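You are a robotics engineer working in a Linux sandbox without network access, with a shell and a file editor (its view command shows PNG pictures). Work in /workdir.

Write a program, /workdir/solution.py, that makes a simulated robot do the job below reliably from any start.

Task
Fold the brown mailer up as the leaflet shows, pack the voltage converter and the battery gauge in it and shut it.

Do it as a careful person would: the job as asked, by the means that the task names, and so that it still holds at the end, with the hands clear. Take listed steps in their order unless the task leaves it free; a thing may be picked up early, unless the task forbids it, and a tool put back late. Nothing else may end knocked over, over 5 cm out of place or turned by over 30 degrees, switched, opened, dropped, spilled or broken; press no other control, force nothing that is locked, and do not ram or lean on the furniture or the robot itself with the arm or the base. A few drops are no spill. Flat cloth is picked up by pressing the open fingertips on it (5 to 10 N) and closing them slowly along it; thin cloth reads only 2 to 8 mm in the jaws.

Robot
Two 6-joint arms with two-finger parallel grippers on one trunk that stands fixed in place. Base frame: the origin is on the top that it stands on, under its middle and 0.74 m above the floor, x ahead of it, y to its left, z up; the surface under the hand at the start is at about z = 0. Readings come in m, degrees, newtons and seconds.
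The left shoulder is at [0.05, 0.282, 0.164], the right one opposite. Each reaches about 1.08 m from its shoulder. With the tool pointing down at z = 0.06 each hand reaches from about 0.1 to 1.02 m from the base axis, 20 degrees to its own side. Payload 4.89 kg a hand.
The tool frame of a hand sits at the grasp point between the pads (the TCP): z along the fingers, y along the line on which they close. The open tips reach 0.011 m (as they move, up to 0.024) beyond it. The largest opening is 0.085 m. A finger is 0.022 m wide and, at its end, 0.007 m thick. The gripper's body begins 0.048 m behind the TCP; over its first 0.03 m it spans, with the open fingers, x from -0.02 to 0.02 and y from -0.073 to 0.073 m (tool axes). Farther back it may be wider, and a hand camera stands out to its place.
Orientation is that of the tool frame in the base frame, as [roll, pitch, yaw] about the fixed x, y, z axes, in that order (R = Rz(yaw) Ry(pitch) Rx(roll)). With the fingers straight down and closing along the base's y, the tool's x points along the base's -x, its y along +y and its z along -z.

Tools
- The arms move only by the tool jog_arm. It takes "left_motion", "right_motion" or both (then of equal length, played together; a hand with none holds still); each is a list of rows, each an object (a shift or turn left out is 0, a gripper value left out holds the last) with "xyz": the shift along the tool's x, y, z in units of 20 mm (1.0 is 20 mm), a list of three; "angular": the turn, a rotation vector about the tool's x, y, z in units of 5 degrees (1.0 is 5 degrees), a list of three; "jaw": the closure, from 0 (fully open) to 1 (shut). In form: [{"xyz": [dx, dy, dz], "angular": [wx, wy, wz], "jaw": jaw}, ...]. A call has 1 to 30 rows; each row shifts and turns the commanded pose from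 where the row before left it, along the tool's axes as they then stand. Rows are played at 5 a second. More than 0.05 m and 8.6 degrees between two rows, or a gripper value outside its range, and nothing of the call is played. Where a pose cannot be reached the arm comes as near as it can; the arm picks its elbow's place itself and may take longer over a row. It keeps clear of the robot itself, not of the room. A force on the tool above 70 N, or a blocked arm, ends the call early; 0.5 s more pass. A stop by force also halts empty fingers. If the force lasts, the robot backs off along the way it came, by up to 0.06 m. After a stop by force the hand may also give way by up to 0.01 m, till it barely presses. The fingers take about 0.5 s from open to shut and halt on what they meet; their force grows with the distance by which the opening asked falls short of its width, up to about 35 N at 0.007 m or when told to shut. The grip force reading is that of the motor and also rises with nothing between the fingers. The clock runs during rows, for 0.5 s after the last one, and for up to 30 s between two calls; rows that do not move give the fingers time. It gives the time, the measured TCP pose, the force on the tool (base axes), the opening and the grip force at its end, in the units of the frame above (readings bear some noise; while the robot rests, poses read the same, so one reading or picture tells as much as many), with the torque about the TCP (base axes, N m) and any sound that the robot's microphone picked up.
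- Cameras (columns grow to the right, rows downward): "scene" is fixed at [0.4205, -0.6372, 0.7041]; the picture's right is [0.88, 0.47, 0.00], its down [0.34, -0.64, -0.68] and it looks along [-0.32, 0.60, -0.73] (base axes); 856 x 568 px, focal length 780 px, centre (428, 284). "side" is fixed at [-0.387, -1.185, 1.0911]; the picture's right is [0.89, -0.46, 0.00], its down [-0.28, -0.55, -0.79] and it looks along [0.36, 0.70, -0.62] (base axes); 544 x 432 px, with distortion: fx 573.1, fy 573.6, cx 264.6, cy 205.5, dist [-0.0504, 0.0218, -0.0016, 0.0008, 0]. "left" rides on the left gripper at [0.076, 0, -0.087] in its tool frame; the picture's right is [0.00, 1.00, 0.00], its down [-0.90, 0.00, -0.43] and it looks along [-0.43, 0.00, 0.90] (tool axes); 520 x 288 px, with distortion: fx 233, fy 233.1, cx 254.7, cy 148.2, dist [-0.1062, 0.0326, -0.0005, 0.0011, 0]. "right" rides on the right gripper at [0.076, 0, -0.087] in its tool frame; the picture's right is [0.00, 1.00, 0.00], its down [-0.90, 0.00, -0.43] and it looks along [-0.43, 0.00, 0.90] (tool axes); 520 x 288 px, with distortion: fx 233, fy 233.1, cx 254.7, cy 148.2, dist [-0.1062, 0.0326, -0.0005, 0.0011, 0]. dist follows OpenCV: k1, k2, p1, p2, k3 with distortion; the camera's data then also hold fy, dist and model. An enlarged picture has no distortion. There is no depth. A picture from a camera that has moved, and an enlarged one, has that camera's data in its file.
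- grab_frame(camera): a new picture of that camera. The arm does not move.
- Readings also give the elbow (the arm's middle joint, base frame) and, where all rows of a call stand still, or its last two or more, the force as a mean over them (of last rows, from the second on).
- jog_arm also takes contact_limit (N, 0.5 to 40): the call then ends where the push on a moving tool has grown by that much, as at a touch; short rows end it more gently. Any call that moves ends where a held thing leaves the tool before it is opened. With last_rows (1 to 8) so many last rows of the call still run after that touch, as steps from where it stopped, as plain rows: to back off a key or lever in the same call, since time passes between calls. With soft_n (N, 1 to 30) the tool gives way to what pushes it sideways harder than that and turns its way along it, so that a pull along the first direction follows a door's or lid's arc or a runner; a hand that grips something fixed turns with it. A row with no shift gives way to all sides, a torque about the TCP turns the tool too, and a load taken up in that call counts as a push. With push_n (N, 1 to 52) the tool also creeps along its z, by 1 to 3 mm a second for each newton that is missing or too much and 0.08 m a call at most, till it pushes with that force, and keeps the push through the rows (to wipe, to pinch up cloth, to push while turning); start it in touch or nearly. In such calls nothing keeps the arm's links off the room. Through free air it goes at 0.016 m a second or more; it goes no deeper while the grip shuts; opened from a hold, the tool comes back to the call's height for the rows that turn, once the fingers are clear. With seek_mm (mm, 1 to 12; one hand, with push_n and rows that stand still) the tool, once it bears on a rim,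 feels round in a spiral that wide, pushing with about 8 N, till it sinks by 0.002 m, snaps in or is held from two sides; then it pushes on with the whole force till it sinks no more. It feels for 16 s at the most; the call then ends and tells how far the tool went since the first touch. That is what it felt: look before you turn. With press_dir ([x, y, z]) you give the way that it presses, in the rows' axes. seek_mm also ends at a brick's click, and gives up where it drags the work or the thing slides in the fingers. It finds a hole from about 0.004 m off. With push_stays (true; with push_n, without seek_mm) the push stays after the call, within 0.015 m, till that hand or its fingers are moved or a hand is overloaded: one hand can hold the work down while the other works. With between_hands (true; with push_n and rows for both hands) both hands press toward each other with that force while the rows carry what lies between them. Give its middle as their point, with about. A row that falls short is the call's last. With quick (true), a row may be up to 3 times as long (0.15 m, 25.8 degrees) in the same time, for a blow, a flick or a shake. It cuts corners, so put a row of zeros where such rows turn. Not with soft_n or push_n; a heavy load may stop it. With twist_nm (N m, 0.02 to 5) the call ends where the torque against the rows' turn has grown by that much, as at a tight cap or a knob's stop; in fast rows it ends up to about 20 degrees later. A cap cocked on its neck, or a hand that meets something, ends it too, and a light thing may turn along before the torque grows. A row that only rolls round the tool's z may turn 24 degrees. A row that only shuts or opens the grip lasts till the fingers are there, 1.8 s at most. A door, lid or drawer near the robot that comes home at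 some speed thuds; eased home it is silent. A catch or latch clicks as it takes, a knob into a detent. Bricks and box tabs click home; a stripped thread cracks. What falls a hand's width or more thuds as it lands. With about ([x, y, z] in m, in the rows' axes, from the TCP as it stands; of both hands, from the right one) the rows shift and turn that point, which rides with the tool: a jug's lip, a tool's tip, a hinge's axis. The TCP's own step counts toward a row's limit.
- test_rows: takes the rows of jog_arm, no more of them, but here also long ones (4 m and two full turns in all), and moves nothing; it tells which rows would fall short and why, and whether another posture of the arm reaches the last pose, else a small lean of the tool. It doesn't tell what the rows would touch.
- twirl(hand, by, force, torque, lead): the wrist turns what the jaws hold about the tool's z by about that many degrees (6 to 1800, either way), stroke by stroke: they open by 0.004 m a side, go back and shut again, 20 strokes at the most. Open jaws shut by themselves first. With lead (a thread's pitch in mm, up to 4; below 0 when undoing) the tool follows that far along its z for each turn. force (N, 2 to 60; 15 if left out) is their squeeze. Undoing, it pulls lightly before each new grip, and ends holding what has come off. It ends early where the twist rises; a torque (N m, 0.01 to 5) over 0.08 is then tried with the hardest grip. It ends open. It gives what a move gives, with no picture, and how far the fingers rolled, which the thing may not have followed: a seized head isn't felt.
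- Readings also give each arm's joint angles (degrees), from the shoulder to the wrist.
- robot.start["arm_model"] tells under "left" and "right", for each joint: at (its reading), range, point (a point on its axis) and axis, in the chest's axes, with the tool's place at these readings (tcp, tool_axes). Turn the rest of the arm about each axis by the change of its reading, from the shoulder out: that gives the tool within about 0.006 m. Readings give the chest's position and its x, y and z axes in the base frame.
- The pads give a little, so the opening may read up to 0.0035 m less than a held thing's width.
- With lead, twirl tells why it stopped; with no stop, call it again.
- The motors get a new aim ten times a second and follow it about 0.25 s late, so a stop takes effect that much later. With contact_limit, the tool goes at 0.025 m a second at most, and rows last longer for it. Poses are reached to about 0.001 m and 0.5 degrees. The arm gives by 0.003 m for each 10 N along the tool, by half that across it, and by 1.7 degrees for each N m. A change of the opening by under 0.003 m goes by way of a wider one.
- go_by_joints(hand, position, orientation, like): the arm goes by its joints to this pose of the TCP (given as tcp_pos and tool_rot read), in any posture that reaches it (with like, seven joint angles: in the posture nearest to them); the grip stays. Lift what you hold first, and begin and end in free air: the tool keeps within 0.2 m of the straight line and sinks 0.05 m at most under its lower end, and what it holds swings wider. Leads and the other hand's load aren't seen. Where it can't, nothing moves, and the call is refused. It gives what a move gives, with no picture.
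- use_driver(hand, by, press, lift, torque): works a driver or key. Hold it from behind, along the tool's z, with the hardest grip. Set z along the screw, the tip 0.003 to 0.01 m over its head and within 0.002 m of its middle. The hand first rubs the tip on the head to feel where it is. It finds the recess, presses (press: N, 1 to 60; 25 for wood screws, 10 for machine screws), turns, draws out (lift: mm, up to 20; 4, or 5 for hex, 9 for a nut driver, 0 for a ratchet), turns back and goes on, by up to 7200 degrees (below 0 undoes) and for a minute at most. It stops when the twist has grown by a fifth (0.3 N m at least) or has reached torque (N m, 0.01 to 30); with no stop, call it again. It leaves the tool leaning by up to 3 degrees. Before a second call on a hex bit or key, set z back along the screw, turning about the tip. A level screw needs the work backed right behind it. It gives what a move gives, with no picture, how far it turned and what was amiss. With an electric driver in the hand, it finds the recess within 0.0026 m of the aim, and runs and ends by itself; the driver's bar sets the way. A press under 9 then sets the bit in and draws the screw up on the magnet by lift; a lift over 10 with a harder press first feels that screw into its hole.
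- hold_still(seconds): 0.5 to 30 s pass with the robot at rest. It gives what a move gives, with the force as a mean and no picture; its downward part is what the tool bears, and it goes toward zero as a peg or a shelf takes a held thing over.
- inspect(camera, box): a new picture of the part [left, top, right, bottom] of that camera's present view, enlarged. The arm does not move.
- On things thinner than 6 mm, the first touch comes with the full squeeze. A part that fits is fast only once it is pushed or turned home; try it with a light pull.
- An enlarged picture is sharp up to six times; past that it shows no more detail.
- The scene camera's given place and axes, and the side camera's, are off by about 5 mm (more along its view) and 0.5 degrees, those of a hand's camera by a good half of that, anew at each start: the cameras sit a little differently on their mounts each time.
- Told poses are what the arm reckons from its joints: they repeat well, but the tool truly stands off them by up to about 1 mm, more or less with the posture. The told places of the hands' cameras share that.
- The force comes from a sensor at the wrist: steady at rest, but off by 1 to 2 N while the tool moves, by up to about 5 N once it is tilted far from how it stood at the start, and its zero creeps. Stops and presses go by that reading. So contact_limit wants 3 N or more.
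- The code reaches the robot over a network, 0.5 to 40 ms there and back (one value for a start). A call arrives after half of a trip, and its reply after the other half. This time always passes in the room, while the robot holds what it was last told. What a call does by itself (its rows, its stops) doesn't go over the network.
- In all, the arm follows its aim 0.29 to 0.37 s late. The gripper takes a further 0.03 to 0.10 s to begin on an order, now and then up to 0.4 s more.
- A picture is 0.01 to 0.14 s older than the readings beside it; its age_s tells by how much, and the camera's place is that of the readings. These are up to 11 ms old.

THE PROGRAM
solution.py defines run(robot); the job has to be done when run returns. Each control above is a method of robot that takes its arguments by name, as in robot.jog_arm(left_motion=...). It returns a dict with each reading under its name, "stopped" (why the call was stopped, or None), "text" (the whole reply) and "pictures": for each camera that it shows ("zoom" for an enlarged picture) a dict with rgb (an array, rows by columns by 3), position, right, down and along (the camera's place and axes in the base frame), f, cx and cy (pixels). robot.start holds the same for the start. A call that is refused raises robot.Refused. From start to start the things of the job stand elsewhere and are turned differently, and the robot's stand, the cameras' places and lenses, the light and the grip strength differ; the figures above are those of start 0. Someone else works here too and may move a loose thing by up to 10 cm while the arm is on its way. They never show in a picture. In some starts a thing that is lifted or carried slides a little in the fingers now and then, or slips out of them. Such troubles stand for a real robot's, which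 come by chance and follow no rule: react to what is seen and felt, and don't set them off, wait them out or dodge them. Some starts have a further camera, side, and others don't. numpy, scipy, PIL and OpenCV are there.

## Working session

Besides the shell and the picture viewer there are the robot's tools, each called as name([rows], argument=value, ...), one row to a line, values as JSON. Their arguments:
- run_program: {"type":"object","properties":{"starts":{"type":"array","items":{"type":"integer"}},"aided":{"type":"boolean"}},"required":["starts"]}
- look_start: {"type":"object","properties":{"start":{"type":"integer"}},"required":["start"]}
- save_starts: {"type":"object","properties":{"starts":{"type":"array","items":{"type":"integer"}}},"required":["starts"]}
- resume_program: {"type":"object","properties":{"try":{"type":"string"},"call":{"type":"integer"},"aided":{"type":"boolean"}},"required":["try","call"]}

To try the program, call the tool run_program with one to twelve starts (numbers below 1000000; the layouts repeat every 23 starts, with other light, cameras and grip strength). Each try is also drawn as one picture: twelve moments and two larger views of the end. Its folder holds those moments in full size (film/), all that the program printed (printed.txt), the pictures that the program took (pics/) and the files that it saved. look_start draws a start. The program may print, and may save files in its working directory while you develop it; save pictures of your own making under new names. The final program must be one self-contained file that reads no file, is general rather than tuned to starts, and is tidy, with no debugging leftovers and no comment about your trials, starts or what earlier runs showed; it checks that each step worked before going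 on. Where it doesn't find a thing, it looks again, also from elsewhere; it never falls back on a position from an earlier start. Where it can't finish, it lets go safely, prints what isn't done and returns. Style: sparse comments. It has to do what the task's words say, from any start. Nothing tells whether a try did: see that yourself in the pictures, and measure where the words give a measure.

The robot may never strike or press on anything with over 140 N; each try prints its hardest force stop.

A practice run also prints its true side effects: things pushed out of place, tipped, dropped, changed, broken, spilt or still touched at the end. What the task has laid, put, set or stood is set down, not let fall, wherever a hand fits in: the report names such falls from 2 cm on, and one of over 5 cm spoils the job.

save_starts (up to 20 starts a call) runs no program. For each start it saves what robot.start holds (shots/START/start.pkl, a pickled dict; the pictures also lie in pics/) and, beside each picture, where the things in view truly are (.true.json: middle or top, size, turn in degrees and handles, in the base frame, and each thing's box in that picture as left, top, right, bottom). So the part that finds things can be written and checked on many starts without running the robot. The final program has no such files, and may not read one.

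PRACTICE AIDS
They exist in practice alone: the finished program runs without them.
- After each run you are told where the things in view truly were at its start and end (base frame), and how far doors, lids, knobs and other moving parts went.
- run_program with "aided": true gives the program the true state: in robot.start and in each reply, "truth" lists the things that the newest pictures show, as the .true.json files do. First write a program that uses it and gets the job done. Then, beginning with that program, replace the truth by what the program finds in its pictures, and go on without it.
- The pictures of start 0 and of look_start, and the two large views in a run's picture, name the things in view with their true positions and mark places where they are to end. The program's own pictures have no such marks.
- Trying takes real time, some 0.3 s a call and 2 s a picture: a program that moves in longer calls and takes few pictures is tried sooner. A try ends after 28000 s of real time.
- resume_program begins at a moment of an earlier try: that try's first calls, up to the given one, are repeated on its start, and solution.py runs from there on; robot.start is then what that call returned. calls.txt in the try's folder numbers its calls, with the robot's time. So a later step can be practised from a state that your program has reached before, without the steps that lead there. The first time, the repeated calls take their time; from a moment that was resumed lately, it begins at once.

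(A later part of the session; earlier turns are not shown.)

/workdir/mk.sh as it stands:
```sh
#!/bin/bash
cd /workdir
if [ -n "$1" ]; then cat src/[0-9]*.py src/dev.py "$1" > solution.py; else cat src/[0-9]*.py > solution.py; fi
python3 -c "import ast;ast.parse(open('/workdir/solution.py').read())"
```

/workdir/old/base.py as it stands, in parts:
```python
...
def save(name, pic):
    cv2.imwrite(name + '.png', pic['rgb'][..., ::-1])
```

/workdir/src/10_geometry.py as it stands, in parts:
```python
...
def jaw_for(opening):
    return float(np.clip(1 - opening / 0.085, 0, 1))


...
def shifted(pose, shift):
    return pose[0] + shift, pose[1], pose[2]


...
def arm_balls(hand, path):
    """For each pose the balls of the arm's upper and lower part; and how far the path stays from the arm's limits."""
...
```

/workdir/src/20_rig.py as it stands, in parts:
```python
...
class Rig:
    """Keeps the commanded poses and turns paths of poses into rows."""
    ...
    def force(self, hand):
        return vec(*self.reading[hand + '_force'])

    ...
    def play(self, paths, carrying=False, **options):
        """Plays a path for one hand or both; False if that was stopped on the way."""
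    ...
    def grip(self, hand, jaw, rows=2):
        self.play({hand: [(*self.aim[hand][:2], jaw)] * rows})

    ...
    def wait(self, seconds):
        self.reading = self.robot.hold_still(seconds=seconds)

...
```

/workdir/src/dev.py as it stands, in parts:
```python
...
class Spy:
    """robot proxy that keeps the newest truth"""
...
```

run_program(starts=[5,20,1,0], aided=true)

```text
start 5: the program ran to its end; ended at 836 s after 283 calls; force stops 0; side effects: none; picture: runs/046_start5/film.png
truly, at the start (base frame, m): brown mailer middle [0.195, -0.178, 0.002], turned 114.0 degrees; voltage converter middle [0.213, 0.263, 0.012], turned -37.0 degrees; brown mailer inside top [0.191, -0.179, 0.003], turned 114.0 degrees; battery gauge middle [0.166, 0.088, 0.009], turned -56.0 degrees; brown mailer left inner wall middle [0.268, -0.345, 0.002], turned to -0.0 degrees (shut 90.0, open 0.0); brown mailer left front ear middle [0.311, -0.244, 0.002], turned to -0.0 degrees (shut 90.0, open 0.0); brown mailer left wall top middle [0.256, -0.316, 0.002], turned to -0.0 degrees (shut 90.0, open 0.0); brown mailer left outer wall middle [0.242, -0.286, 0.002], turned to -0.0 degrees (shut 90.0, open 0.0); blue parts tray middle [0.247, 0.237, 0.006], turned 71.0 degrees
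truly, at the end (base frame, m): brown mailer middle [0.281, -0.142, 0.002], turned -179.0 degrees; voltage converter middle [0.216, 0.268, 0.012], turned -30.0 degrees; brown mailer inside top [0.281, -0.146, 0.003], turned -179.0 degrees; battery gauge middle [0.254, -0.148, 0.012], turned -89.0 degrees; brown mailer tuck flap middle [0.283, -0.239, 0.181], turned to 0.6 degrees (shut 90.0, open 0.0); brown mailer left lid wing middle [0.381, -0.218, 0.107], turned to 0.5 degrees (shut 90.0, open 0.0); brown mailer lid middle [0.283, -0.22, 0.107], turned to -1.2 degrees (shut 90.0, open 0.0)
truly, parts that move: brown mailer left inner wall turns from 90 (shut) to 0 (open) degrees: -0 at the start, -0 to 121.8 on the way, 66.8 at the end; brown mailer left front ear turns from 90 (shut) to 0 (open) degrees: -0 at the start, -1.9 to 143.8 on the way, 82.3 at the end; brown mailer left wall top turns from 90 (shut) to 0 (open) degrees: -0 at the start, -0 to 57.7 on the way, 33.6 at the end; brown mailer left outer wall turns from 90 (shut) to 0 (open) degrees: -0 at the start, -0.7 to 90.4 on the way, 39.8 at the end; brown mailer right inner wall turns from 90 (shut) to 0 (open) degrees: -0 at the start, -0.5 to 110.1 on the way, 57.7 at the end; brown mailer right front ear turns from 90 (shut) to 0 (open) degrees: -0 at the start, -1.9 to 149 on the way, 85.9 at the end; brown mailer front wall turns from 90 (shut) to 0 (open) degrees: 0 at the start, 0 to 135.4 on the way, 80.4 at the end; brown mailer right outer wall turns from 90 (shut) to 0 (open) degrees: -0 at the start, -0.5 to 90 on the way, 40.4 at the end
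FAIL list index out of range

start 20: the program ran to its end; ended at 766 s after 225 calls; force stops 0; side effects: none; picture: runs/046_start20/film.png
truly, at the start (base frame, m): brown mailer middle [0.177, -0.098, 0.002], turned 58.0 degrees; voltage converter middle [0.283, 0.222, 0.008], turned 172.0 degrees; brown mailer inside top [0.173, -0.096, 0.003], turned 58.0 degrees; battery gauge middle [0.188, 0.358, 0.009], turned -164.0 degrees; brass thumb nut middle [0.115, 0.962, 0.11], turned 90.0 degrees; motor end cover middle [0.115, 1.0, 0.092], turned 90.0 degrees; burnt brushplate middle [0.1, 0.81, 0.008], turned 102.0 degrees; brass thumb nut middle [0.115, 1.038, 0.11], turned 90.0 degrees; brown mailer right front ear middle [0.301, -0.049, 0.002], turned to -0.0 degrees (shut 90.0, open 0.0); brown mailer right inner wall middle [0.273, 0.057, 0.002], turned to -0.0 degrees (shut 90.0, open 0.0)
truly, at the end (base frame, m): brown mailer middle [0.255, -0.141, 0.002], turned 180.0 degrees; voltage converter middle [0.283, 0.222, 0.008], turned 172.0 degrees; brown mailer inside top [0.255, -0.145, 0.003], turned 180.0 degrees; battery gauge middle [0.188, 0.358, 0.009], turned -164.0 degrees; brown mailer tuck flap middle [0.254, -0.219, 0.184], turned to 1.1 degrees (shut 90.0, open 0.0); brown mailer left lid wing middle [0.353, -0.209, 0.11], turned to 0.4 degrees (shut 90.0, open 0.0); brown mailer lid middle [0.254, -0.208, 0.109], turned to -0.4 degrees (shut 90.0, open 0.0)
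truly, parts that move: brown mailer right front ear turns from 90 (shut) to 0 (open) degrees: -0 at the start, -3.4 to 146.7 on the way, 84.2 at the end; brown mailer right inner wall turns from 90 (shut) to 0 (open) degrees: -0 at the start, -0 to 111.2 on the way, 58.5 at the end; brown mailer right wall top turns from 90 (shut) to 0 (open) degrees: -0 at the start, -0 to 70.9 on the way, 43.1 at the end; brown mailer right back ear turns from 90 (shut) to 0 (open) degrees: 0 at the start, -54.7 to 138.8 on the way, 79.2 at the end; brown mailer right outer wall turns from 90 (shut) to 0 (open) degrees: -0 at the start, -0 to 90 on the way, 48.8 at the end; brown mailer right lid wing turns from 90 (shut) to 0 (open) degrees: 0 at the start, 0 to 0 on the way, 0 at the end; brown mailer front wall turns from 90 (shut) to 0 (open) degrees: 0 at the start, 0 to 136.3 on the way, 80.9 at the end; brown mailer back wall turns from 90 (shut) to 0 (open) degrees: -0 at the start, -0 to 155.1 on the way, 81.8 at the end
FAIL rolling the ends did not work

start 1: the program ran to its end; ended at 1124 s after 388 calls; force stops 0; side effects: none; picture: runs/046_start1/film.png
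truly, at the start (base frame, m): brown mailer middle [0.217, -0.124, 0.002], turned 110.0 degrees; voltage converter middle [0.095, 0.209, 0.012], turned -68.0 degrees; brown mailer inside top [0.214, -0.125, 0.003], turned 110.0 degrees; battery gauge middle [0.33, 0.281, 0.009], turned 140.0 degrees; brown mailer left front ear middle [0.328, -0.198, 0.002], turned to -0.0 degrees (shut 90.0, open 0.0); brown mailer front wall middle [0.293, -0.097, 0.002], turned to 0.0 degrees (shut 90.0, open 0.0); brown mailer left inner wall middle [0.279, -0.296, 0.002], turned to -0.0 degrees (shut 90.0, open 0.0); brown mailer left wall top middle [0.268, -0.266, 0.002], turned to -0.0 degrees (shut 90.0, open 0.0)
truly, at the end (base frame, m): brown mailer middle [0.245, -0.084, 0.002], turned -117.0 degrees; voltage converter middle [0.24, -0.089, 0.011], turned 163.0 degrees; brown mailer inside top [0.248, -0.086, 0.003], turned -117.0 degrees; battery gauge middle [0.265, -0.032, 0.012], turned -39.0 degrees
truly, parts that move: brown mailer left front ear turns from 90 (shut) to 0 (open) degrees: -0 at the start, -2.7 to 144.9 on the way, 85.6 at the end; brown mailer front wall turns from 90 (shut) to 0 (open) degrees: 0 at the start, 0 to 135.8 on the way, 90.3 at the end; brown mailer left inner wall turns from 90 (shut) to 0 (open) degrees: -0 at the start, -0 to 111.7 on the way, 65.9 at the end; brown mailer left wall top turns from 90 (shut) to 0 (open) degrees: -0 at the start, -0 to 72 on the way, 52.1 at the end; brown mailer right inner wall turns from 90 (shut) to 0 (open) degrees: -0 at the start, -0 to 109.2 on the way, 96 at the end; brown mailer right front ear turns from 90 (shut) to 0 (open) degrees: -0 at the start, -2.7 to 147.3 on the way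, 89.4 at the end; brown mailer right wall top turns from 90 (shut) to 0 (open) degrees: -0 at the start, -0 to 83.3 on the way, 83.3 at the end; brown mailer right outer wall turns from 90 (shut) to 0 (open) degrees: -0 at the start, -0.5 to 90 on the way, 89.6 at the end
FAIL bending the wings did not work

start 0: the program ran to its end; ended at 232 s after 85 calls; force stops 0; side effects: none; picture: runs/046_start0/film.png
truly, at the start (base frame, m): brown mailer middle [0.148, 0.132, 0.002], turned -64.0 degrees; voltage converter middle [0.207, -0.283, 0.012], turned 102.0 degrees; brown mailer inside top [0.151, 0.133, 0.003], turned -64.0 degrees; battery gauge middle [0.107, -0.103, 0.009], turned 23.0 degrees; mailer leaflet middle [0.51, 0.003, 0.133], turned -88.0 degrees; brown mailer tuck flap middle [0.36, 0.235, 0.002], turned to -0.0 degrees (shut 90.0, open 0.0); brown mailer lid middle [0.292, 0.202, 0.002], turned to -0.0 degrees (shut 90.0, open 0.0); brown mailer right lid wing middle [0.335, 0.113, 0.002], turned to 0.0 degrees (shut 90.0, open 0.0); brown mailer left lid wing middle [0.249, 0.29, 0.002], turned to 0.0 degrees (shut 90.0, open 0.0); brown mailer back wall middle [0.221, 0.167, 0.002], turned to -0.0 degrees (shut 90.0, open 0.0); brown mailer right back ear middle [0.266, 0.07, 0.002], turned to 0.0 degrees (shut 90.0, open 0.0); brown mailer left back ear middle [0.172, 0.263, 0.002], turned to 0.0 degrees (shut 90.0, open 0.0); brown mailer right inner wall middle [0.228, -0.033, 0.002], turned to -0.0 degrees (shut 90.0, open 0.0)
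truly, at the end (base frame, m): brown mailer middle [0.148, 0.132, 0.002], turned -64.0 degrees; voltage converter middle [0.207, -0.283, 0.012], turned 102.0 degrees; brown mailer inside top [0.151, 0.133, 0.003], turned -64.0 degrees; battery gauge middle [0.299, -0.342, 0.009], turned 45.0 degrees
truly, parts that move: brown mailer tuck flap turns from 90 (shut) to 0 (open) degrees: -0 at the start, -0 to -0 on the way, -0 at the end; brown mailer lid turns from 90 (shut) to 0 (open) degrees: -0 at the start, -0 to -0 on the way, -0 at the end; brown mailer right lid wing turns from 90 (shut) to 0 (open) degrees: 0 at the start, 0 to 0 on the way, 0 at the end; brown mailer left lid wing turns from 90 (shut) to 0 (open) degrees: 0 at the start, 0 to 0 on the way, 0 at the end; brown mailer back wall turns from 90 (shut) to 0 (open) degrees: -0 at the start, -0 to -0 on the way, -0 at the end; brown mailer right back ear turns from 90 (shut) to 0 (open) degrees: 0 at the start, 0 to 0 on the way, 0 at the end; brown mailer left back ear turns from 90 (shut) to 0 (open) degrees: 0 at the start, 0 to 0 on the way, 0 at the end; brown mailer right inner wall turns from 90 (shut) to 0 (open) degrees: -0 at the start, -0 to -0 on the way, -0 at the end
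FAIL folding the front wall did not work
```

```bash
cd /workdir && for s in 5 20 1 0; do echo == $s; grep -v "confirm agree\|^  File\|^    \|Traceback" runs/046_start$s/log.txt | cut -c1-170 | head -60; done
```

```text
== 5
[25] t=62 survey err 0.1 -1.0 -0.5 agree 0.28 leaf [ -0.078  -0.092 178.   ] [-0.298  0.402] things [[0.213, 0.266], [0.165, 0.086]]
[25] t=62 clearing the work place
[28] t=72   thing ([-1.1, -1.8], 1, 57, 34) close ([-2.8, 0.6], 0, 60, 35)
[40] t=98 folding the front wall
[40] t=98   plan left -1 room 20 [25, 0, 2] cpu 0
[75] t=199   seen err -0.4 -0.1 0.5  moved -1 -1 1 agree 0.29 | true front=80 | est 
[75] t=199 creasing the back wall
[75] t=199   slide left [ 0.28 -0.07] 105.0
[90] t=248   seen err -0.2 -0.4 -0.2  moved -1 0 0 agree 0.30 | true  | est 
[90] t=248   plan left 1 room 15 [4, 39] cpu 12
[114] t=316   seen err -0.5 -0.1 -0.2  moved -1 1 -0 agree 0.26 | true  | est 
[114] t=316 folding the back wall
[114] t=316   plan right -1 room 17 [2, 0] cpu 1
[140] t=412   seen err 0.2 -1.1 -0.5  moved 0 3 -1 agree 0.29 | true front=73 be+=-29 be-=-29 | est front=86 be+=-33 be-=-33
[140] t=412 rolling the ends
[140] t=412   slide left [ 0.28 -0.14] 105.0
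[154] t=451   seen err 0.1 -0.6 -0.2  moved 0 -0 0 agree 0.30 | true be+=-29 be-=-29 | est be+=-33 be-=-33
[154] t=451   plan left 1 room 12 [0, 3, 0, 0, 0] cpu 3
[197] t=580   seen err -0.8 -2.0 0.1  moved 0 -1 -0 agree 0.31 | true front=80 back=83 o+=49 t+=44 i+=60 fe+=86 be+=80 be-=-29 | est o+=90 t+=90 i+=90 be+=90 be-=-33
[197] t=580 rolling the ends
[197] t=580   slide left [ 0.28 -0.14] 180.0
[210] t=622   seen err -0.7 -0.3 -0.1  moved -0 -0 0 agree 0.30 | true front=80 o+=49 t+=43 i+=59 fe+=86 be-=-29 | est o+=90 t+=90 i+=90 be-=-33
[210] t=622   plan left -1 room 11 [2, 0, 0, 0, 0] cpu 7
[253] t=744   seen err -0.9 0.2 -0.1  moved 0 -2 -1 agree 0.28 | true front=80 back=76 o+=48 t+=44 i+=60 fe+=86 o-=40 t-=34 i-=67 fe-=82 be-=76 | est o+=90 t+=90 i+=90 fe
[253] t=744 packing
[253] t=744   plan left 0 room 9 [0] cpu 0
[255] t=750   thing ([-0.4, 2.8], 0, 72, 45) close ([1.9, 0.1], 1, 69, 44)
   [259] stop: row 3 (left hand): the held thing left the tool; the commanded p
packing: the left hand was stopped: stopped in row 3 (left hand): the held thing left the tool; the commanded pose is now the measured one
[265] t=776   seen err -0.5 0.4 -0.0  moved -1 0 -0 agree 0.26 | true o+=48 t+=44 i+=60 fe+=86 o-=40 t-=34 i-=67 | est o+=90 t+=90 i+=90 fe+=90 o-=90 t-=90 i-=90
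[265] t=776 packing
[265] t=776   plan left 0 room 7 [1] cpu 0
[267] t=793   thing ([0.0, -0.0], 0, 57, 34) close ([-2.5, -3.0], 0, 56, 37)
[283] t=836   seen err -0.2 1.9 -0.2  moved -1 0 -0 agree 0.30 | true o+=40 t+=41 i+=58 fe+=86 o-=40 t-=34 i-=67 | est o+=90 t+=90 i+=90 fe+=90 o-=90 t-=90 i-=90
[283] t=836 packing
IndexError: list index out of range
[283] t=836 FAIL list index out of range front=80 back=76 o+=40 t+=41 i+=58 fe+=86 be+=79 o-=40 t-=34 i-=67 fe-=82 be-=76
== 20
[25] t=60 survey err -0.0 -0.5 0.3 agree 0.27 leaf [ -0.102  -0.044 190.   ] [-0.35  0.35] things [[0.283, 0.222], [0.185, 0.355]]
[25] t=60 folding the front wall
[25] t=60   plan right -1 room 20 [21, 0, 4] cpu 0
[62] t=167   seen err -0.1 -0.4 0.4  moved -0 -0 0 agree 0.29 | true front=81 | est 
[62] t=167 creasing the back wall
[62] t=167   plan left 1 room 17 [2, 56] cpu 0
[94] t=254   seen err -0.4 0.2 -0.5  moved 0 0 -1 agree 0.27 | true  | est 
[94] t=254 folding the back wall
[94] t=254   slide left [ 0.23  -0.105] 0.0
[111] t=305   seen err 0.4 0.6 0.1  moved -1 0 0 agree 0.31 | true  | est 
[111] t=305   plan left 1 room 17 [8, 21] cpu 6
[136] t=395   seen err 0.3 -1.2 0.1  moved 1 3 1 agree 0.29 | true front=72 be+=-30 be-=-30 | est 
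[136] t=395 rolling the ends
[136] t=395   slide left [ 0.28 -0.14] 75.0
[151] t=445   seen err 0.3 -0.1 -0.0  moved -1 -1 0 agree 0.34 | true be+=-30 be-=-30 | est 
[151] t=445   plan left 1 room 12 [4, 3, 0, 0, 6] cpu 11
[197] t=575   seen err 0.2 -1.1 0.1  moved 0 -0 -0 agree 0.30 | true front=81 back=83 o+=49 t+=43 i+=59 fe+=84 be+=80 be-=-30 | est front=85 o+=90 t+=90 i+=90 fe+=90 be+=
[197] t=575 rolling the ends
[197] t=575   slide left [ 0.255 -0.14 ] 180.0
[208] t=611   seen err -1.1 -0.3 -0.6  moved -0 -1 0 agree 0.31 | true front=81 o+=49 t+=43 i+=58 fe+=84 be-=-30 | est o+=90 t+=90 i+=90 fe+=90
[208] t=611   plan left -1 room 10 [0, 2, 0, 0, 3] cpu 18
rolling the ends: the right hand finds no free way
[211] t=649   seen err -1.4 -0.4 -0.6  moved -1 -0 -1 agree 0.32 | true o+=49 t+=43 i+=58 fe+=84 be-=-30 | est o+=90 t+=90 i+=90 fe+=90
[211] t=649 rolling the ends
[211] t=649   plan left -1 room 10 [0, 2, 0, 0, 3] cpu 0
rolling the ends: the right hand finds no free way
[216] t=690   seen err -0.8 0.2 -0.5  moved -1 -0 -1 agree 0.30 | true o+=49 t+=43 i+=58 fe+=84 be-=-30 | est o+=90 t+=90 i+=90 fe+=90
[216] t=690 rolling the ends
[216] t=690   plan left -1 room 10 [0, 2, 0, 0, 3] cpu 0
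rolling the ends: the right hand finds no free way
[221] t=728   seen err -0.8 -0.3 -0.5  moved -1 0 -0 agree 0.31 | true o+=49 t+=43 i+=58 fe+=84 be-=-30 | est o+=90 t+=90 i+=90 fe+=90
[221] t=728 rolling the ends
[221] t=728   plan left -1 room 10 [0, 1, 0, 0, 3] cpu 0
rolling the ends: the right hand finds no free way
[225] t=766   seen err -1.1 -0.1 -0.5  moved -1 -0 -1 agree 0.29 | true o+=49 t+=43 i+=58 fe+=84 be-=-30 | est o+=90 t+=90 i+=90 fe+=90
<run_path>.Trouble: rolling the ends did not work
[225] t=766 FAIL rolling the ends did not work front=81 back=82 o+=49 t+=43 i+=58 fe+=84 be+=79 be-=-30
== 1
[24] t=60 survey err -0.4 -0.7 -0.6 agree 0.27 leaf [ -0.07   -0.096 178.   ] [-0.35   0.402] things [[0.329, 0.278], [0.095, 0.209]]
[24] t=60 folding the front wall
[24] t=60   plan left -1 room 20 [24, 0, 6] cpu 0
[58] t=163   seen err -0.9 -0.6 0.3  moved -3 -1 0 agree 0.29 | true front=80 | est 
[58] t=163 creasing the back wall
[58] t=163   slide left [ 0.28 -0.07] 105.0
[73] t=205   seen err -0.6 -0.3 0.1  moved -1 0 0 agree 0.29 | true front=80 | est 
[73] t=205   plan left 1 room 14 [4, 39] cpu 4
[99] t=276   seen err 0.0 -0.3 0.1  moved -0 -0 0 agree 0.25 | true front=81 | est 
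[99] t=276 folding the back wall
[99] t=276   plan right -1 room 14 [3, 28] cpu 1
[127] t=377   seen err -0.6 0.1 -0.0  moved -1 5 -1 agree 0.27 | true  | est 
[127] t=377 rolling the ends
[127] t=377   slide left [ 0.28 -0.14] 105.0
[142] t=418   seen err -0.2 -0.7 0.0  moved -0 -1 0 agree 0.26 | true  | est 
[142] t=418   plan left 1 room 13 [0, 3, 0, 0, 0] cpu 4
   [170] ['heard: click']
[182] t=546   seen err -1.0 3.3 0.2 BAD moved -1 1 0 agree 0.30 | true back=84 t+=82 i+=98 | est t+=90 i+=90
[182] t=546 rolling the ends
[182] t=546   slide left [ 0.28 -0.14] 180.0
[197] t=589   seen err -0.7 -0.3 -0.2  moved 1 -0 0 agree 0.35 | true t+=82 i+=98 | est t+=90 i+=90
[197] t=589   plan left -1 room 19 [0, 0, 0, 0, 0] cpu 6
   [201] ['the right forearm leant on something, up to 22 N']
   [202] ['the right forearm leant on something, up to 23 N']
   [203] ['the right forearm leant on something, up to 21 N']
   [204] ['the right forearm leant on something, up to 21 N']
   [205] ['the right forearm leant on something, up to 21 N']
   [206] ['the right forearm leant on something, up to 21 N']
   [207] ['the right forearm leant on something, up to 22 N']
   [208] ['the right forearm leant on something, up to 20 N']
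   [210] ['the right forearm leant on something, up to 19 N']
   [211] ['the right forearm leant on something, up to 18 N']
   [212] ['the right forearm leant on something, up to 19 N']
   [214] ['the right forearm leant on something, up to 17 N']
   [215] ['the right forearm leant on something, up to 16 N']
   [216] ['the right forearm leant on something, up to 31 N']
   [217] ['the right forearm leant on something, up to 5 N']
   [218] ['the right forearm leant on something, up to 4 N']
[239] t=709   seen err 2.2 -0.0 0.6  moved -2 -0 -0 agree 0.29 | true back=90 flap=-37 t+=82 i+=98 o-=48 t-=50 i-=59 fe-=85 be-=86 | est flap=0 t+=90 i+=90 o-=90 t-=90 i-
[239] t=709 packing
[239] t=709   plan left 0 room 7 [4] cpu 0
[242] t=716   thing ([-1.5, -3.5], -5, 53, 32) close ([-2.1, -2.9], 0, 58, 38)
[254] t=748 packing
[254] t=748   plan left 0 room 8 [2] cpu 0
[257] t=754   thing ([-0.4, 0.3], -1, 70, 45) close ([-1.2, 2.5], -1, 70, 44)
[269] t=784 bending the wings
[269] t=784   plan left -1 room 19 [0, 0] cpu 0
   [274] ['the right forearm leant on something, up to 4 N']
   [275] ['the right forearm leant on something, up to 4 N']
   [276] ['the right forearm leant on something, up to 4 N']
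   [277] ['the right forearm leant on something, up to 4 N']
[295] t=853   seen err 2.7 6.6 -5.7 BAD moved 1 13 -9 agree 0.16 | true lid=12 flap=-32 t+=81 i+=98 o-=37 t-=54 i-=60 fe-=86 be-=86 w-=1 | est lid=0 flap=-37 t+=90 i+=90 
[295] t=853 bending the wings
[295] t=853   plan left -1 room 19 [0, 0] cpu 0
[318] t=921   seen err 2.2 5.2 -8.4 BAD moved 5 14 -12 agree 0.13 | true flap=-33 t+=81 i+=98 w+=-1 o-=38 t-=54 i-=59 fe-=86 be-=83 w-=1 | est front=101 back=82 t+=90 i+=
[318] t=921 bending the wings
[318] t=921   plan left -1 room 20 [2, 0] cpu 0
[341] t=988   seen err 6.6 13.1 -10.4 BAD moved 7 16 -13 agree 0.12 | true lid=18 flap=-29 t+=81 i+=98 o-=39 t-=53 i-=66 fe-=86 be-=86 w-=4 | est back=87 lid=12 flap=-37 
[341] t=988 bending the wings
[341] t=988   plan left -1 room 20 [2, 0] cpu 0
== 0
[26] t=63 survey err 0.9 -0.3 -0.1 agree 0.25 leaf [0.414 0.008 2.   ] [-0.05   0.626] things [[0.208, -0.288], [0.111, -0.102]]
[26] t=63 clearing the work place
[29] t=74   thing ([3.5, 0.8], 1, 61, 30) close ([2.9, 1.8], 1, 63, 32)
[42] t=105 folding the front wall
folding the front wall: the hands find no room to work
[51] t=130   seen err 1.3 -0.9 -0.1  moved 1 -0 -0 agree 0.27 | true  | est 
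[51] t=130 folding the front wall
folding the front wall: the hands find no room to work
[59] t=155   seen err 1.3 -0.8 -0.1  moved 1 -1 -0 agree 0.28 | true  | est 
[59] t=155 folding the front wall
folding the front wall: the hands find no room to work
[68] t=181   seen err 1.2 -0.8 -0.1  moved 1 -1 -0 agree 0.27 | true  | est 
[68] t=181 folding the front wall
folding the front wall: the hands find no room to work
[77] t=207   seen err 1.1 -0.8 -0.1  moved 1 -1 -0 agree 0.28 | true  | est 
[77] t=207 folding the front wall
folding the front wall: the hands find no room to work
[85] t=232   seen err 1.3 -0.7 -0.1  moved 1 -1 -0 agree 0.27 | true  | est 
<run_path>.Trouble: folding the front wall did not work
[85] t=232 FAIL folding the front wall did not work 
```

```bash
cd /workdir && cat > tt.sh <<'E'
#!/bin/bash
# tt.sh run from to [width]
awk -v a=$2 -v b=$3 '$1>=a && $1<=b' runs/$1/trace.txt | sed -E 's/ be[+-]=-[23][0-9]//g; s/contact_l/cl/; s/seconds=//; s/, /,/g; s/ 0.002 / /; s/\| box/|/' | cut -c1-${4:-230}
E
chmod +x tt.sh; ./tt.sh 046_start1 160 176; echo; ./tt.sh 046_start5 172 190
```

```text
160 478 j R=5  | l [252.6,-12.2,30.6] o0.0 F[3.0,0.0,2.8] | r [-47.7,-51.8,59.5] o2.7 F[1.8,1.7,4.5] | 0.282 -0.144 0.018 105.0 8 front=89 t-=4 fe+=85 be+=80 back=87 o-=3
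161 479 j L=3  | l [217.1,-12.5,39.8] o0.0 F[9.3,0.8,3.1] | r [-48.1,-52.3,59.0] o2.7 F[-3.9,0.1,2.3] | 0.282 -0.145 0.017 105.0 7 front=89 t-=4 fe+=85 t+=2 o+=2 be+=80 back=87 o-=3
162 481 j R=7  | l [211.8,-16.8,39.9] o0.0 F[5.1,0.2,2.8] | r [-41.3,-51.8,51.4] o3.2 F[-3.1,1.3,5.0] | 0.281 -0.141 0.003 106.0 1 front=89 i+=9 fe+=85 t+=10 o+=15 be+=80 back=87
163 488 j L=30  | l [116.2,-14.5,128.7] o0.0 F[2.7,-0.2,2.1] | r [-40.7,-52.3,49.4] o2.7 F[0.8,0.9,0.4] | 0.28 -0.14 105.0 0 front=89 i+=5 fe+=88 t+=6 o+=80 be+=88 back=84
164 493 j L=25  | l [85.1,-15.2,52.4] o9.2 F[4.2,2.1,1.8] | r [-41.2,-52.6,49.5] o2.7 F[-2.4,-1.2,-0.3] | 0.28 -0.14 0.004 105.0 2 front=91 i+=109 fe+=90 t+=71 o+=90 be+=90 back=85
165 495 j L=4  | l [85.4,-15.2,52.4] o9.2 F[2.8,0.6,1.5] | r [-41.0,-52.5,49.4] o2.7 F[-1.6,-0.8,-0.3] | 0.28 -0.14 0.004 105.0 2 front=91 i+=109 fe+=90 t+=71 o+=90 be+=90 back=85
166 496 j L=2  | l [83.8,-15.1,52.6] o29.9 F[0.9,0.3,1.2] | r [-41.5,-52.0,49.2] o2.7 F[0.3,0.5,-0.5] | 0.28 -0.139 105.0 0 front=89 i+=106 fe+=90 t+=73 o+=90 be+=90 back=84
167 497 j L=3  | l [84.4,-41.3,100.9] o29.9 F[0.7,0.5,1.3] | r [-41.6,-52.1,49.3] o2.7 F[0.3,0.3,-0.6] | 0.28 -0.139 105.0 0 front=89 i+=106 fe+=90 t+=74 o+=90 be+=89 back=84
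168 504 j L=29  | l [80.4,-14.3,118.9] o0.0 F[0.7,-0.6,0.4] | r [-41.6,-52.1,49.3] o2.7 F[0.6,-0.3,-0.5] | 0.28 -0.139 105.0 0 front=89 i+=105 fe+=90 t+=74 o+=90 be+=89 back=84
169 505 j L=1  | l [80.6,-14.0,95.7] o0.0 F[1.2,-0.2,1.2] | r [-41.6,-52.1,49.3] o2.7 F[0.5,-0.0,-0.6] | 0.28 -0.139 105.0 0 front=89 i+=105 fe+=90 t+=74 o+=90 be+=89 back=84
170 508 j L=14 cl=9 STOP | l [79.2,-14.0,87.9] o0.0 F[0.3,-0.2,3.1] | r [-41.6,-52.1,49.3] o2.7 F[1.5,0.0,0.0] | 0.28 -0.139 105.0 0 front=89 i+=98 fe+=89 t+=82 o+=90 be+=89 back=84
171 509 j L=2  | l [80.5,-19.0,116.6] o0.0 F[0.9,-0.0,-0.1] | r [-41.6,-52.1,49.2] o2.7 F[1.2,-0.0,-0.3] | 0.28 -0.139 105.0 0 front=89 i+=98 fe+=89 t+=82 o+=90 be+=89 back=84
172 511 j R=2  | l [80.5,-18.9,116.4] o0.0 F[0.9,-0.0,0.4] | r [-41.6,-52.1,49.2] o29.9 F[1.0,-0.1,-0.8] | 0.28 -0.139 105.0 0 front=89 i+=98 fe+=89 t+=82 o+=90 be+=89 back=84
173 512 j R=3  | l [80.5,-18.8,116.4] o0.0 F[0.7,-0.4,0.5] | r [-56.1,-52.9,102.7] o29.9 F[1.2,0.3,-0.9] | 0.28 -0.139 105.0 0 front=89 i+=98 fe+=89 t+=82 o+=90 be+=89 back=84
174 518 j L=27  | r [-56.0,-52.8,102.6] o29.9 F[1.2,0.3,-1.2] | 0.28 -0.139 105.0 0 front=89 i+=98 fe+=89 t+=82 o+=90 be+=89 back=84
175 522 j R=19  | 0.28 -0.139 105.0 0 front=89 i+=98 fe+=89 t+=82 o+=90 be+=89 back=84
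176 528 j L=24  | l [25.0,-21.6,286.9] o85.2 F[1.4,-0.2,0.4] | 0.28 -0.139 105.0 0 front=89 i+=98 fe+=89 t+=82 o+=90 be+=89 back=84

172 509 j L=1  | l [248.0,-14.7,30.8] o0.0 F[1.0,0.5,1.0] | r [-41.2,-52.2,49.8] o2.8 F[-0.3,-0.0,0.2] | 0.28 -0.14 105.0 0 fe+=86 front=89 be+=79 back=86
173 510 j R=5  | l [252.7,-12.8,30.8] o0.0 F[1.1,0.3,0.7] | r [-48.2,-51.5,59.9] o3.2 F[1.6,1.2,5.3] | 0.283 -0.144 0.019 105.0 8 t-=5 o-=3 fe+=86 front=89 be+=79 back=85
174 512 j L=3  | l [218.0,-13.0,39.3] o0.0 F[5.5,0.7,1.3] | r [-47.5,-52.2,59.4] o2.8 F[-3.4,0.1,4.0] | 0.283 -0.146 0.018 105.0 8 t-=4 o-=3 fe+=86 front=89 o+=2 be+=79 back=85
175 514 j R=7  | l [213.0,-13.3,39.3] o0.0 F[2.6,0.4,0.5] | r [-39.7,-51.9,51.4] o3.2 F[-3.1,1.0,5.3] | 0.282 -0.142 0.003 105.0 1 i+=8 fe+=86 front=89 o+=15 t+=9 be+=79 back=85
176 520 j L=30  | l [116.6,-15.0,127.7] o0.0 F[1.5,0.0,0.9] | r [-40.4,-53.0,49.5] o2.8 F[-0.9,0.8,-0.2] | 0.28 -0.141 105.0 0 i+=6 fe+=88 front=89 o+=79 t+=6 be+=87 back=82
177 526 j L=25  | l [84.8,-14.3,51.0] o10.1 F[0.4,0.8,-1.8] | r [-40.9,-51.8,49.6] o2.8 F[-0.2,-0.8,1.1] | 0.281 -0.14 0.004 105.0 2 i+=109 fe+=90 front=91 o+=90 t+=70 be+=90 back=83
178 528 j L=4  | l [84.9,-14.3,51.5] o9.1 F[1.5,0.4,-2.0] | r [-41.2,-51.8,49.8] o2.8 F[-1.0,-0.0,1.8] | 0.281 -0.14 0.004 105.0 2 i+=110 fe+=90 front=91 o+=90 t+=70 be+=90 back=83
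179 529 j L=2  | l [84.3,-14.9,51.6] o30.4 F[-0.9,0.5,0.1] | r [-41.0,-52.7,49.4] o2.8 F[0.9,0.5,0.5] | 0.28 -0.14 105.0 0 i+=95 fe+=89 front=89 o+=88 t+=67 be+=89 back=83
180 530 j L=3  | l [84.8,-40.9,100.0] o30.1 F[-0.4,0.6,-0.3] | r [-41.1,-51.8,49.5] o2.8 F[-0.9,-0.1,0.0] | 0.281 -0.14 105.0 0 i+=62 fe+=86 front=89 o+=58 t+=45 be+=83 back=83
181 537 j L=29  | l [80.8,-14.6,118.0] o0.0 F[-0.3,-0.8,-0.6] | r [-41.3,-52.7,49.5] o2.8 F[-0.2,0.1,0.5] | 0.28 -0.14 105.0 0 i+=60 fe+=86 front=89 o+=50 t+=44 be+=80 back=83
182 537 j L=1  | l [81.7,-15.5,95.9] o0.0 F[-0.1,-0.1,0.0] | r [-41.3,-52.7,49.5] o2.8 F[-0.5,0.0,0.5] | 0.28 -0.14 105.0 0 i+=65 fe+=86 front=89 o+=50 t+=47 be+=80 back=83
183 540 j L=14 cl=9 STOP | l [81.0,-14.7,89.7] o0.0 F[0.8,0.3,1.9] | r [-41.0,-51.8,49.5] o2.8 F[-0.5,0.5,-0.1] | 0.281 -0.14 105.0 0 i+=70 fe+=86 front=89 o+=49 t+=49 be+=81 back=83
184 541 j L=2  | l [81.5,-20.8,119.1] o0.0 F[0.0,-0.3,-0.6] | r [-41.3,-52.7,49.5] o2.8 F[-0.2,0.4,0.1] | 0.28 -0.14 105.0 0 i+=60 fe+=86 front=89 o+=49 t+=44 be+=80 back=83
185 543 j R=2  | l [81.3,-20.7,118.9] o0.0 F[0.0,0.5,-0.2] | r [-41.3,-52.7,49.5] o30.1 F[-0.1,0.3,0.1] | 0.28 -0.14 105.0 0 i+=60 fe+=86 front=80 o+=49 t+=44 be+=80 back=83
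186 544 j R=3  | l [81.3,-20.7,118.9] o0.0 F[0.0,0.5,0.1] | r [-55.4,-53.4,102.5] o30.1 F[-0.3,0.2,0.2] | 0.28 -0.14 105.0 0 i+=60 fe+=86 front=80 o+=49 t+=44 be+=80 back=83
187 550 j L=27  | r [-55.3,-53.5,102.3] o30.1 F[-0.3,0.6,0.1] | 0.28 -0.14 105.0 0 i+=60 fe+=86 front=80 o+=49 t+=44 be+=80 back=83
188 551 j L=1  | r [-55.4,-53.4,102.3] o30.1 F[-0.4,0.1,-0.5] | 0.28 -0.14 105.0 0 i+=60 fe+=86 front=80 o+=49 t+=44 be+=80 back=83
189 555 j R=19  | 0.28 -0.14 105.0 0 i+=60 fe+=86 front=80 o+=49 t+=44 be+=80 back=83
190 561 j L=24  | l [27.1,-19.8,287.9] o85.1 F[0.8,-0.0,0.1] | 0.28 -0.14 105.0 0 i+=60 fe+=86 front=80 o+=49 t+=44 be+=80 back=83
```

```bash
cd /workdir && cat > x.py <<'E'
def run(robot):
    robot = Spy(robot); rig = Rig(robot); h = 'left'
    rig.aim['right'] = (*rig.aim['right'][:2], 1.0)
    rig.grip(h, jaw_for(0.0055), 3)
    for k in range(9):
        rig.play({h: [shifted(rig.aim[h], -0.002 * Z)] * 3})
        if rig.force(h)[2] > 42: break
    rig.grip(h, jaw_for(0.03), 3)
    rig.wait(1)
E
./mk.sh x.py
```

```text
(no output)
```

resume_program(try="046_start5", call=177, aided=true)

```text
start 5: the program ran to its end; ended at 541 s after 12 calls; force stops 0; side effects: post mailer front is still touched; picture: runs/047_start5/film.png
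truly, at the start (base frame, m): brown mailer middle [0.195, -0.178, 0.002], turned 114.0 degrees; voltage converter middle [0.213, 0.263, 0.012], turned -37.0 degrees; brown mailer inside top [0.191, -0.179, 0.003], turned 114.0 degrees; battery gauge middle [0.166, 0.088, 0.009], turned -56.0 degrees; brown mailer left inner wall middle [0.268, -0.345, 0.002], turned to -0.0 degrees (shut 90.0, open 0.0); brown mailer left front ear middle [0.311, -0.244, 0.002], turned to -0.0 degrees (shut 90.0, open 0.0); brown mailer left wall top middle [0.256, -0.316, 0.002], turned to -0.0 degrees (shut 90.0, open 0.0); brown mailer left outer wall middle [0.242, -0.286, 0.002], turned to -0.0 degrees (shut 90.0, open 0.0); blue parts tray middle [0.247, 0.237, 0.006], turned 71.0 degrees
truly, at the end (base frame, m): brown mailer middle [0.281, -0.14, 0.002], turned 105.0 degrees; voltage converter middle [0.213, 0.263, 0.012], turned -37.0 degrees; brown mailer inside top [0.277, -0.141, 0.003], turned 105.0 degrees; battery gauge middle [0.28, 0.34, 0.009], turned 135.0 degrees; brown mailer right front ear middle [0.287, -0.05, 0.03], turned to 89.4 degrees (shut 90.0, open 0.0); brown mailer right inner wall middle [0.26, -0.062, 0.033], turned to 98.9 degrees (shut 90.0, open 0.0); brown mailer right outer wall middle [0.258, -0.055, 0.031], turned to 89.6 degrees (shut 90.0, open 0.0); brown mailer right wall top middle [0.259, -0.058, 0.061], turned to 80.3 degrees (shut 90.0, open 0.0); brown mailer front wall middle [0.331, -0.127, 0.031], turned to 89.2 degrees (shut 90.0, open 0.0); brown mailer right back ear middle [0.227, -0.066, 0.032], turned to 89.4 degrees (shut 90.0, open 0.0); brown mailer left front ear middle [0.359, -0.23, 0.03], turned to -1.1 degrees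 (shut 90.0, open 0.0); brown mailer left outer wall middle [0.311, -0.254, 0.003], turned to 0.7 degrees (shut 90.0, open 0.0); brown mailer back wall middle [0.227, -0.155, 0.031], turned to 83.1 degrees (shut 90.0, open 0.0); brown mailer right lid wing middle [0.192, -0.062, 0.11], turned to 0.1 degrees (shut 90.0, open 0.0); brown mailer left wall top middle [0.32, -0.286, 0.003], turned to 1.2 degrees (shut 90.0, open 0.0); brown mailer left back ear middle [0.244, -0.258, 0.029], turned to -28.7 degrees (shut 90.0, open 0.0)
truly, parts that move: brown mailer left inner wall turns from 90 (shut) to 0 (open) degrees: -0 at the start, -0 to 0.1 on the way, 0.1 at the end; brown mailer left front ear turns from 90 (shut) to 0 (open) degrees: -0 at the start, -1.9 to -0 on the way, -1.1 at the end; brown mailer left wall top turns from 90 (shut) to 0 (open) degrees: -0 at the start, -0 to 4.6 on the way, 1.2 at the end; brown mailer left outer wall turns from 90 (shut) to 0 (open) degrees: -0 at the start, -0 to 3 on the way, 0.7 at the end; brown mailer right inner wall turns from 90 (shut) to 0 (open) degrees: -0 at the start, -0.5 to 110.1 on the way, 98.9 at the end; brown mailer right front ear turns from 90 (shut) to 0 (open) degrees: -0 at the start, -1.9 to 149 on the way, 89.4 at the end; brown mailer front wall turns from 90 (shut) to 0 (open) degrees: 0 at the start, 0 to 135.4 on the way, 89.2 at the end; brown mailer right outer wall turns from 90 (shut) to 0 (open) degrees: -0 at the start, -0.5 to 90.4 on the way, 89.6 at the end
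   [8] ['heard: click']
```

```bash
cd /workdir && ./tt.sh 047_start5 1 12 200
```

```text
1 527 j L=3  | l [84.9,-14.2,51.3] o9.1 F[1.0,0.3,-1.8] | r [-41.2,-51.7,49.9] o2.8 F[-1.0,0.1,1.5] | 0.281 -0.14 0.004 105.0 2 t+=70 i+=110 o+=90 fe+=90 front=91 be+=90 back=83
2 529 j L=3  | l [84.8,-14.1,50.4] o9.1 F[1.5,2.0,2.8] | r [-41.1,-51.6,49.6] o2.8 F[-1.0,0.3,0.3] | 0.281 -0.14 0.004 105.0 2 t+=70 i+=110 o+=90 fe+=90 front=91 be+=90 back=83
3 530 j L=3  | l [84.5,-13.8,50.1] o9.1 F[2.0,3.0,7.3] | r [-41.2,-51.7,49.6] o2.8 F[-1.4,-0.1,0.1] | 0.281 -0.14 0.003 105.0 2 t+=70 i+=110 o+=90 fe+=90 front=91 be+=90 back=83
4 531 j L=3  | l [84.8,-13.6,49.0] o9.1 F[1.4,3.9,8.1] | r [-41.2,-51.7,49.7] o2.8 F[-1.5,-0.4,-0.1] | 0.281 -0.14 105.0 1 t+=70 i+=110 o+=90 fe+=90 front=90 be+=90 back=83
5 532 j L=3  | l [84.5,-13.6,48.3] o9.1 F[2.5,6.3,14.1] | r [-41.3,-52.0,49.7] o2.8 F[-1.7,-1.1,0.1] | 0.281 -0.14 105.0 0 t+=70 i+=110 o+=90 fe+=90 front=89 be+=90 back=83
6 534 j L=3  | l [84.3,-13.8,48.2] o9.1 F[5.7,5.7,19.4] | r [-41.4,-52.0,49.7] o2.8 F[-2.5,-1.2,0.2] | 0.281 -0.14 105.0 0 t+=70 i+=110 o+=90 fe+=90 front=89 be+=90 back=83
7 535 j L=3  | l [84.5,-13.9,48.0] o9.1 F[3.1,6.1,23.6] | r [-41.4,-52.0,49.9] o2.8 F[-1.8,-1.2,0.9] | 0.281 -0.14 105.0 0 t+=71 i+=109 o+=90 fe+=90 front=89 be+=90 back=83
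8 536 j L=3  | l [85.2,-14.4,47.2] o9.5 F[6.1,5.1,27.2] | r [-40.5,-52.3,49.8] o2.8 F[-2.0,-1.5,0.5] | 0.281 -0.141 105.0 0 t+=80 i+=101 o+=90 fe+=90 front=89 be+=90 back=83
9 537 j L=3  | l [85.5,-14.8,45.5] o9.5 F[5.8,5.6,29.0] | r [-40.5,-52.3,49.9] o2.8 F[-2.7,-1.6,0.4] | 0.281 -0.141 105.0 0 t+=80 i+=100 o+=90 fe+=90 front=89 be+=90 back=83
10 538 j L=3  | l [85.4,-15.2,43.6] o9.5 F[6.6,4.5,29.5] | r [-40.7,-52.2,49.8] o2.8 F[-2.8,-1.8,0.9] | 0.281 -0.141 105.0 0 t+=81 i+=99 o+=90 fe+=90 front=89 be+=90 back=83
11 540 j L=3  | l [84.2,-14.9,33.7] o30.4 F[0.3,0.5,-0.4] | r [-41.1,-51.6,49.5] o2.8 F[0.3,0.4,0.1] | 0.281 -0.14 105.0 0 t+=80 i+=99 o+=90 fe+=89 front=89 be+=89 back=83
12 541 h 1  | l [84.2,-14.9,33.8] o30.4 F[0.3,0.7,-0.2] | r [-41.1,-51.6,49.5] o2.8 F[-0.0,0.7,0.2] | 0.281 -0.14 105.0 0 t+=80 i+=99 o+=90 fe+=89 front=89 be+=89 back=83
```

```bash
cd /workdir
./tt.sh 046_start1 198 203 250; ls runs/046_start1/film
```

```text
198 594 j R=21  | r [41.9,-53.6,104.7] o30.4 F[-1.3,0.1,-1.4] | 0.281 -0.14 180.0 0 front=89 i+=98 fe+=89 t+=82 o+=90 be+=89 back=84
199 595 j R=1  | r [40.6,-53.9,103.7] o30.4 F[-0.7,-0.5,-1.0] | 0.281 -0.14 180.0 0 front=89 i+=98 fe+=89 t+=82 o+=90 be+=89 back=84
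201 599 j R=10 cl=12  | r [38.8,-53.9,50.5] o30.4 F[-0.9,-0.6,-1.3] | 0.281 -0.14 180.0 0 front=89 i+=98 fe+=89 t+=82 o+=90 be+=89 back=84
202 600 j R=2  | r [39.5,-52.5,50.5] o2.7 F[-1.4,-2.4,-0.8] | 0.281 -0.139 180.0 0 front=88 i+=98 fe+=89 t+=82 o+=90 be+=89 back=84
203 601 j R=1  | r [39.6,-52.6,50.3] o2.7 F[-1.0,-1.6,-0.1] | 0.281 -0.139 -180.0 0 front=88 i+=98 fe+=89 t+=82 o+=90 be+=89 back=84
00_0s.png
01_42s.png
02_80s.png
03_103s.png
04_172s.png
05_246s.png
06_371s.png
07_518s.png
08_720s.png
09_847s.png
10_995s.png
11_1124s.png
```

```bash
cd /workdir && cat mont.py | head -20; python - <<'E'
from PIL import Image
a=[Image.open('runs/046_start1/film/'+n) for n in ('09_847s.png','10_995s.png')]
print(a[0].size)
o=Image.new('RGB',(a[0].width*2,a[0].height)); [o.paste(x,(i*x.width,0)) for i,x in enumerate(a)]; o.save('v.png')
E
```

```text
import sys
from PIL import Image
def mont(files,out,cols=2,scale=1,rot=0):
    ims=[Image.open(f).convert('RGB') for f in files]
    if rot: ims=[i.rotate(rot) for i in ims]
    ims=[i.resize((int(i.width*scale),int(i.height*scale)),Image.LANCZOS) for i in ims]
    w=max(i.width for i in ims);h=max(i.height for i in ims)
    W=Image.new('RGB',(w*cols,h*((len(ims)+cols-1)//cols)))
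    for k,i in enumerate(ims): W.paste(i,((k%cols)*w,(k//cols)*h))
    W.save(out)
if __name__=='__main__':
    mont(sys.argv[5:],sys.argv[1],int(sys.argv[2]),float(sys.argv[3]),int(sys.argv[4]))
(640, 400)
```

View /workdir/v.png

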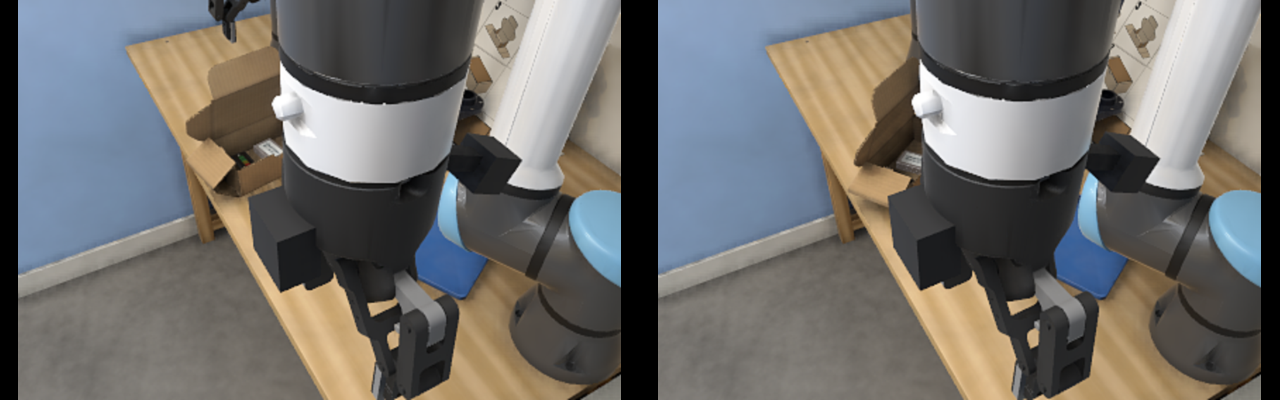

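```bash
cd /workdir && cat > x.py <<'E'
def run(robot):
    robot = Spy(robot); rig = Rig(robot); h = 'right'; r = rig.reading
    print(r['right_joint angles'], r['right_elbow'], r['right_tcp_pos'], r['right_tool_rot'])
    up, lo, slack = arm_balls(h, [rig.aim[h]]); print(up[0, -1], lo[0, [0, 9, 10, 14, 18]], slack)
    robot.grab_frame(camera='scene')
    for c in ('side', 'left'):
        try: robot.grab_frame(camera=c)
        except Exception: pass
E
./mk.sh x.py
```

```text
(no output)
```

resume_program(try="046_start1", call=203)

```text
start 1: the program ran to its end; ended at 601 s after 3 calls; force stops 0; side effects: post mailer front is still touched; post mailer flap is still touched; picture: runs/048_start1/film.png
truly, at the start (base frame, m): brown mailer middle [0.217, -0.124, 0.002], turned 110.0 degrees; voltage converter middle [0.095, 0.209, 0.012], turned -68.0 degrees; brown mailer inside top [0.214, -0.125, 0.003], turned 110.0 degrees; battery gauge middle [0.33, 0.281, 0.009], turned 140.0 degrees; brown mailer left front ear middle [0.328, -0.198, 0.002], turned to -0.0 degrees (shut 90.0, open 0.0); brown mailer front wall middle [0.293, -0.097, 0.002], turned to 0.0 degrees (shut 90.0, open 0.0); brown mailer left inner wall middle [0.279, -0.296, 0.002], turned to -0.0 degrees (shut 90.0, open 0.0); brown mailer left wall top middle [0.268, -0.266, 0.002], turned to -0.0 degrees (shut 90.0, open 0.0)
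truly, at the end (base frame, m): brown mailer middle [0.281, -0.139, 0.002], turned -180.0 degrees; voltage converter middle [0.095, 0.209, 0.012], turned -68.0 degrees; brown mailer inside top [0.281, -0.143, 0.003], turned -180.0 degrees; battery gauge middle [0.33, 0.281, 0.009], turned 140.0 degrees; brown mailer front wall middle [0.281, -0.087, 0.031], turned to 88.5 degrees (shut 90.0, open 0.0); brown mailer right front ear middle [0.196, -0.109, 0.031], turned to 89.4 degrees (shut 90.0, open 0.0); brown mailer right inner wall middle [0.199, -0.139, 0.033], turned to 97.6 degrees (shut 90.0, open 0.0); brown mailer right wall top middle [0.195, -0.139, 0.061], turned to 81.6 degrees (shut 90.0, open 0.0); brown mailer right outer wall middle [0.192, -0.139, 0.031], turned to 89.5 degrees (shut 90.0, open 0.0); brown mailer back wall middle [0.281, -0.194, 0.031], turned to 84.4 degrees (shut 90.0, open 0.0); brown mailer lid middle [0.281, -0.202, 0.11], turned to -0.6 degrees (shut 90.0, open 0.0); brown mailer right lid wing middle [0.182, -0.202, 0.11], turned to 0.1 degrees (shut 90.0, open 0.0); brown mailer left front ear middle [0.388, -0.087, 0.03], turned to -1.0 degrees (shut 90.0, open 0.0); brown mailer left outer wall middle [0.399, -0.139, 0.002], turned to 0.5 degrees (shut 90.0, open 0.0); brown mailer left back ear middle [0.385, -0.205, 0.029], turned to -31.5 degrees (shut 90.0, open 0.0); brown mailer tuck flap middle [0.28, -0.211, 0.185], turned to -0.0 degrees (shut 90.0, open 0.0)
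truly, parts that move: brown mailer left front ear turns from 90 (shut) to 0 (open) degrees: -0 at the start, -2.7 to -0 on the way, -1 at the end; brown mailer front wall turns from 90 (shut) to 0 (open) degrees: 0 at the start, 0 to 135.8 on the way, 88.5 at the end; brown mailer left inner wall turns from 90 (shut) to 0 (open) degrees: -0 at the start, -0 to 0.3 on the way, 0.3 at the end; brown mailer left wall top turns from 90 (shut) to 0 (open) degrees: -0 at the start, -0 to 4.4 on the way, 1.2 at the end; brown mailer right inner wall turns from 90 (shut) to 0 (open) degrees: -0 at the start, -0 to 109.2 on the way, 97.6 at the end; brown mailer right front ear turns from 90 (shut) to 0 (open) degrees: -0 at the start, -2.7 to 147.3 on the way, 89.4 at the end; brown mailer right wall top turns from 90 (shut) to 0 (open) degrees: -0 at the start, -0 to 81.7 on the way, 81.6 at the end; brown mailer right outer wall turns from 90 (shut) to 0 (open) degrees: -0 at the start, -0.5 to 90 on the way, 89.5 at the end
[48.7, 1.2, 0.0, 143.8, 154.2, 102.0, 47.5] [0.0609, -0.4091, 0.5888] [0.2416, -0.0867, 0.0501] [-178.8, 15.0, -179.7]
[ 0.0508 -0.4002  0.5889  0.057 ] [[ 0.0605 -0.4088  0.5889  0.041 ]
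 [ 0.2091 -0.24    0.2678  0.041 ]
 [ 0.2241 -0.2532  0.2678  0.042 ]
 [ 0.1137 -0.1561  0.2678  0.042 ]
 [ 0.179  -0.082   0.2838  0.042 ]] 0.08567746708778365
```

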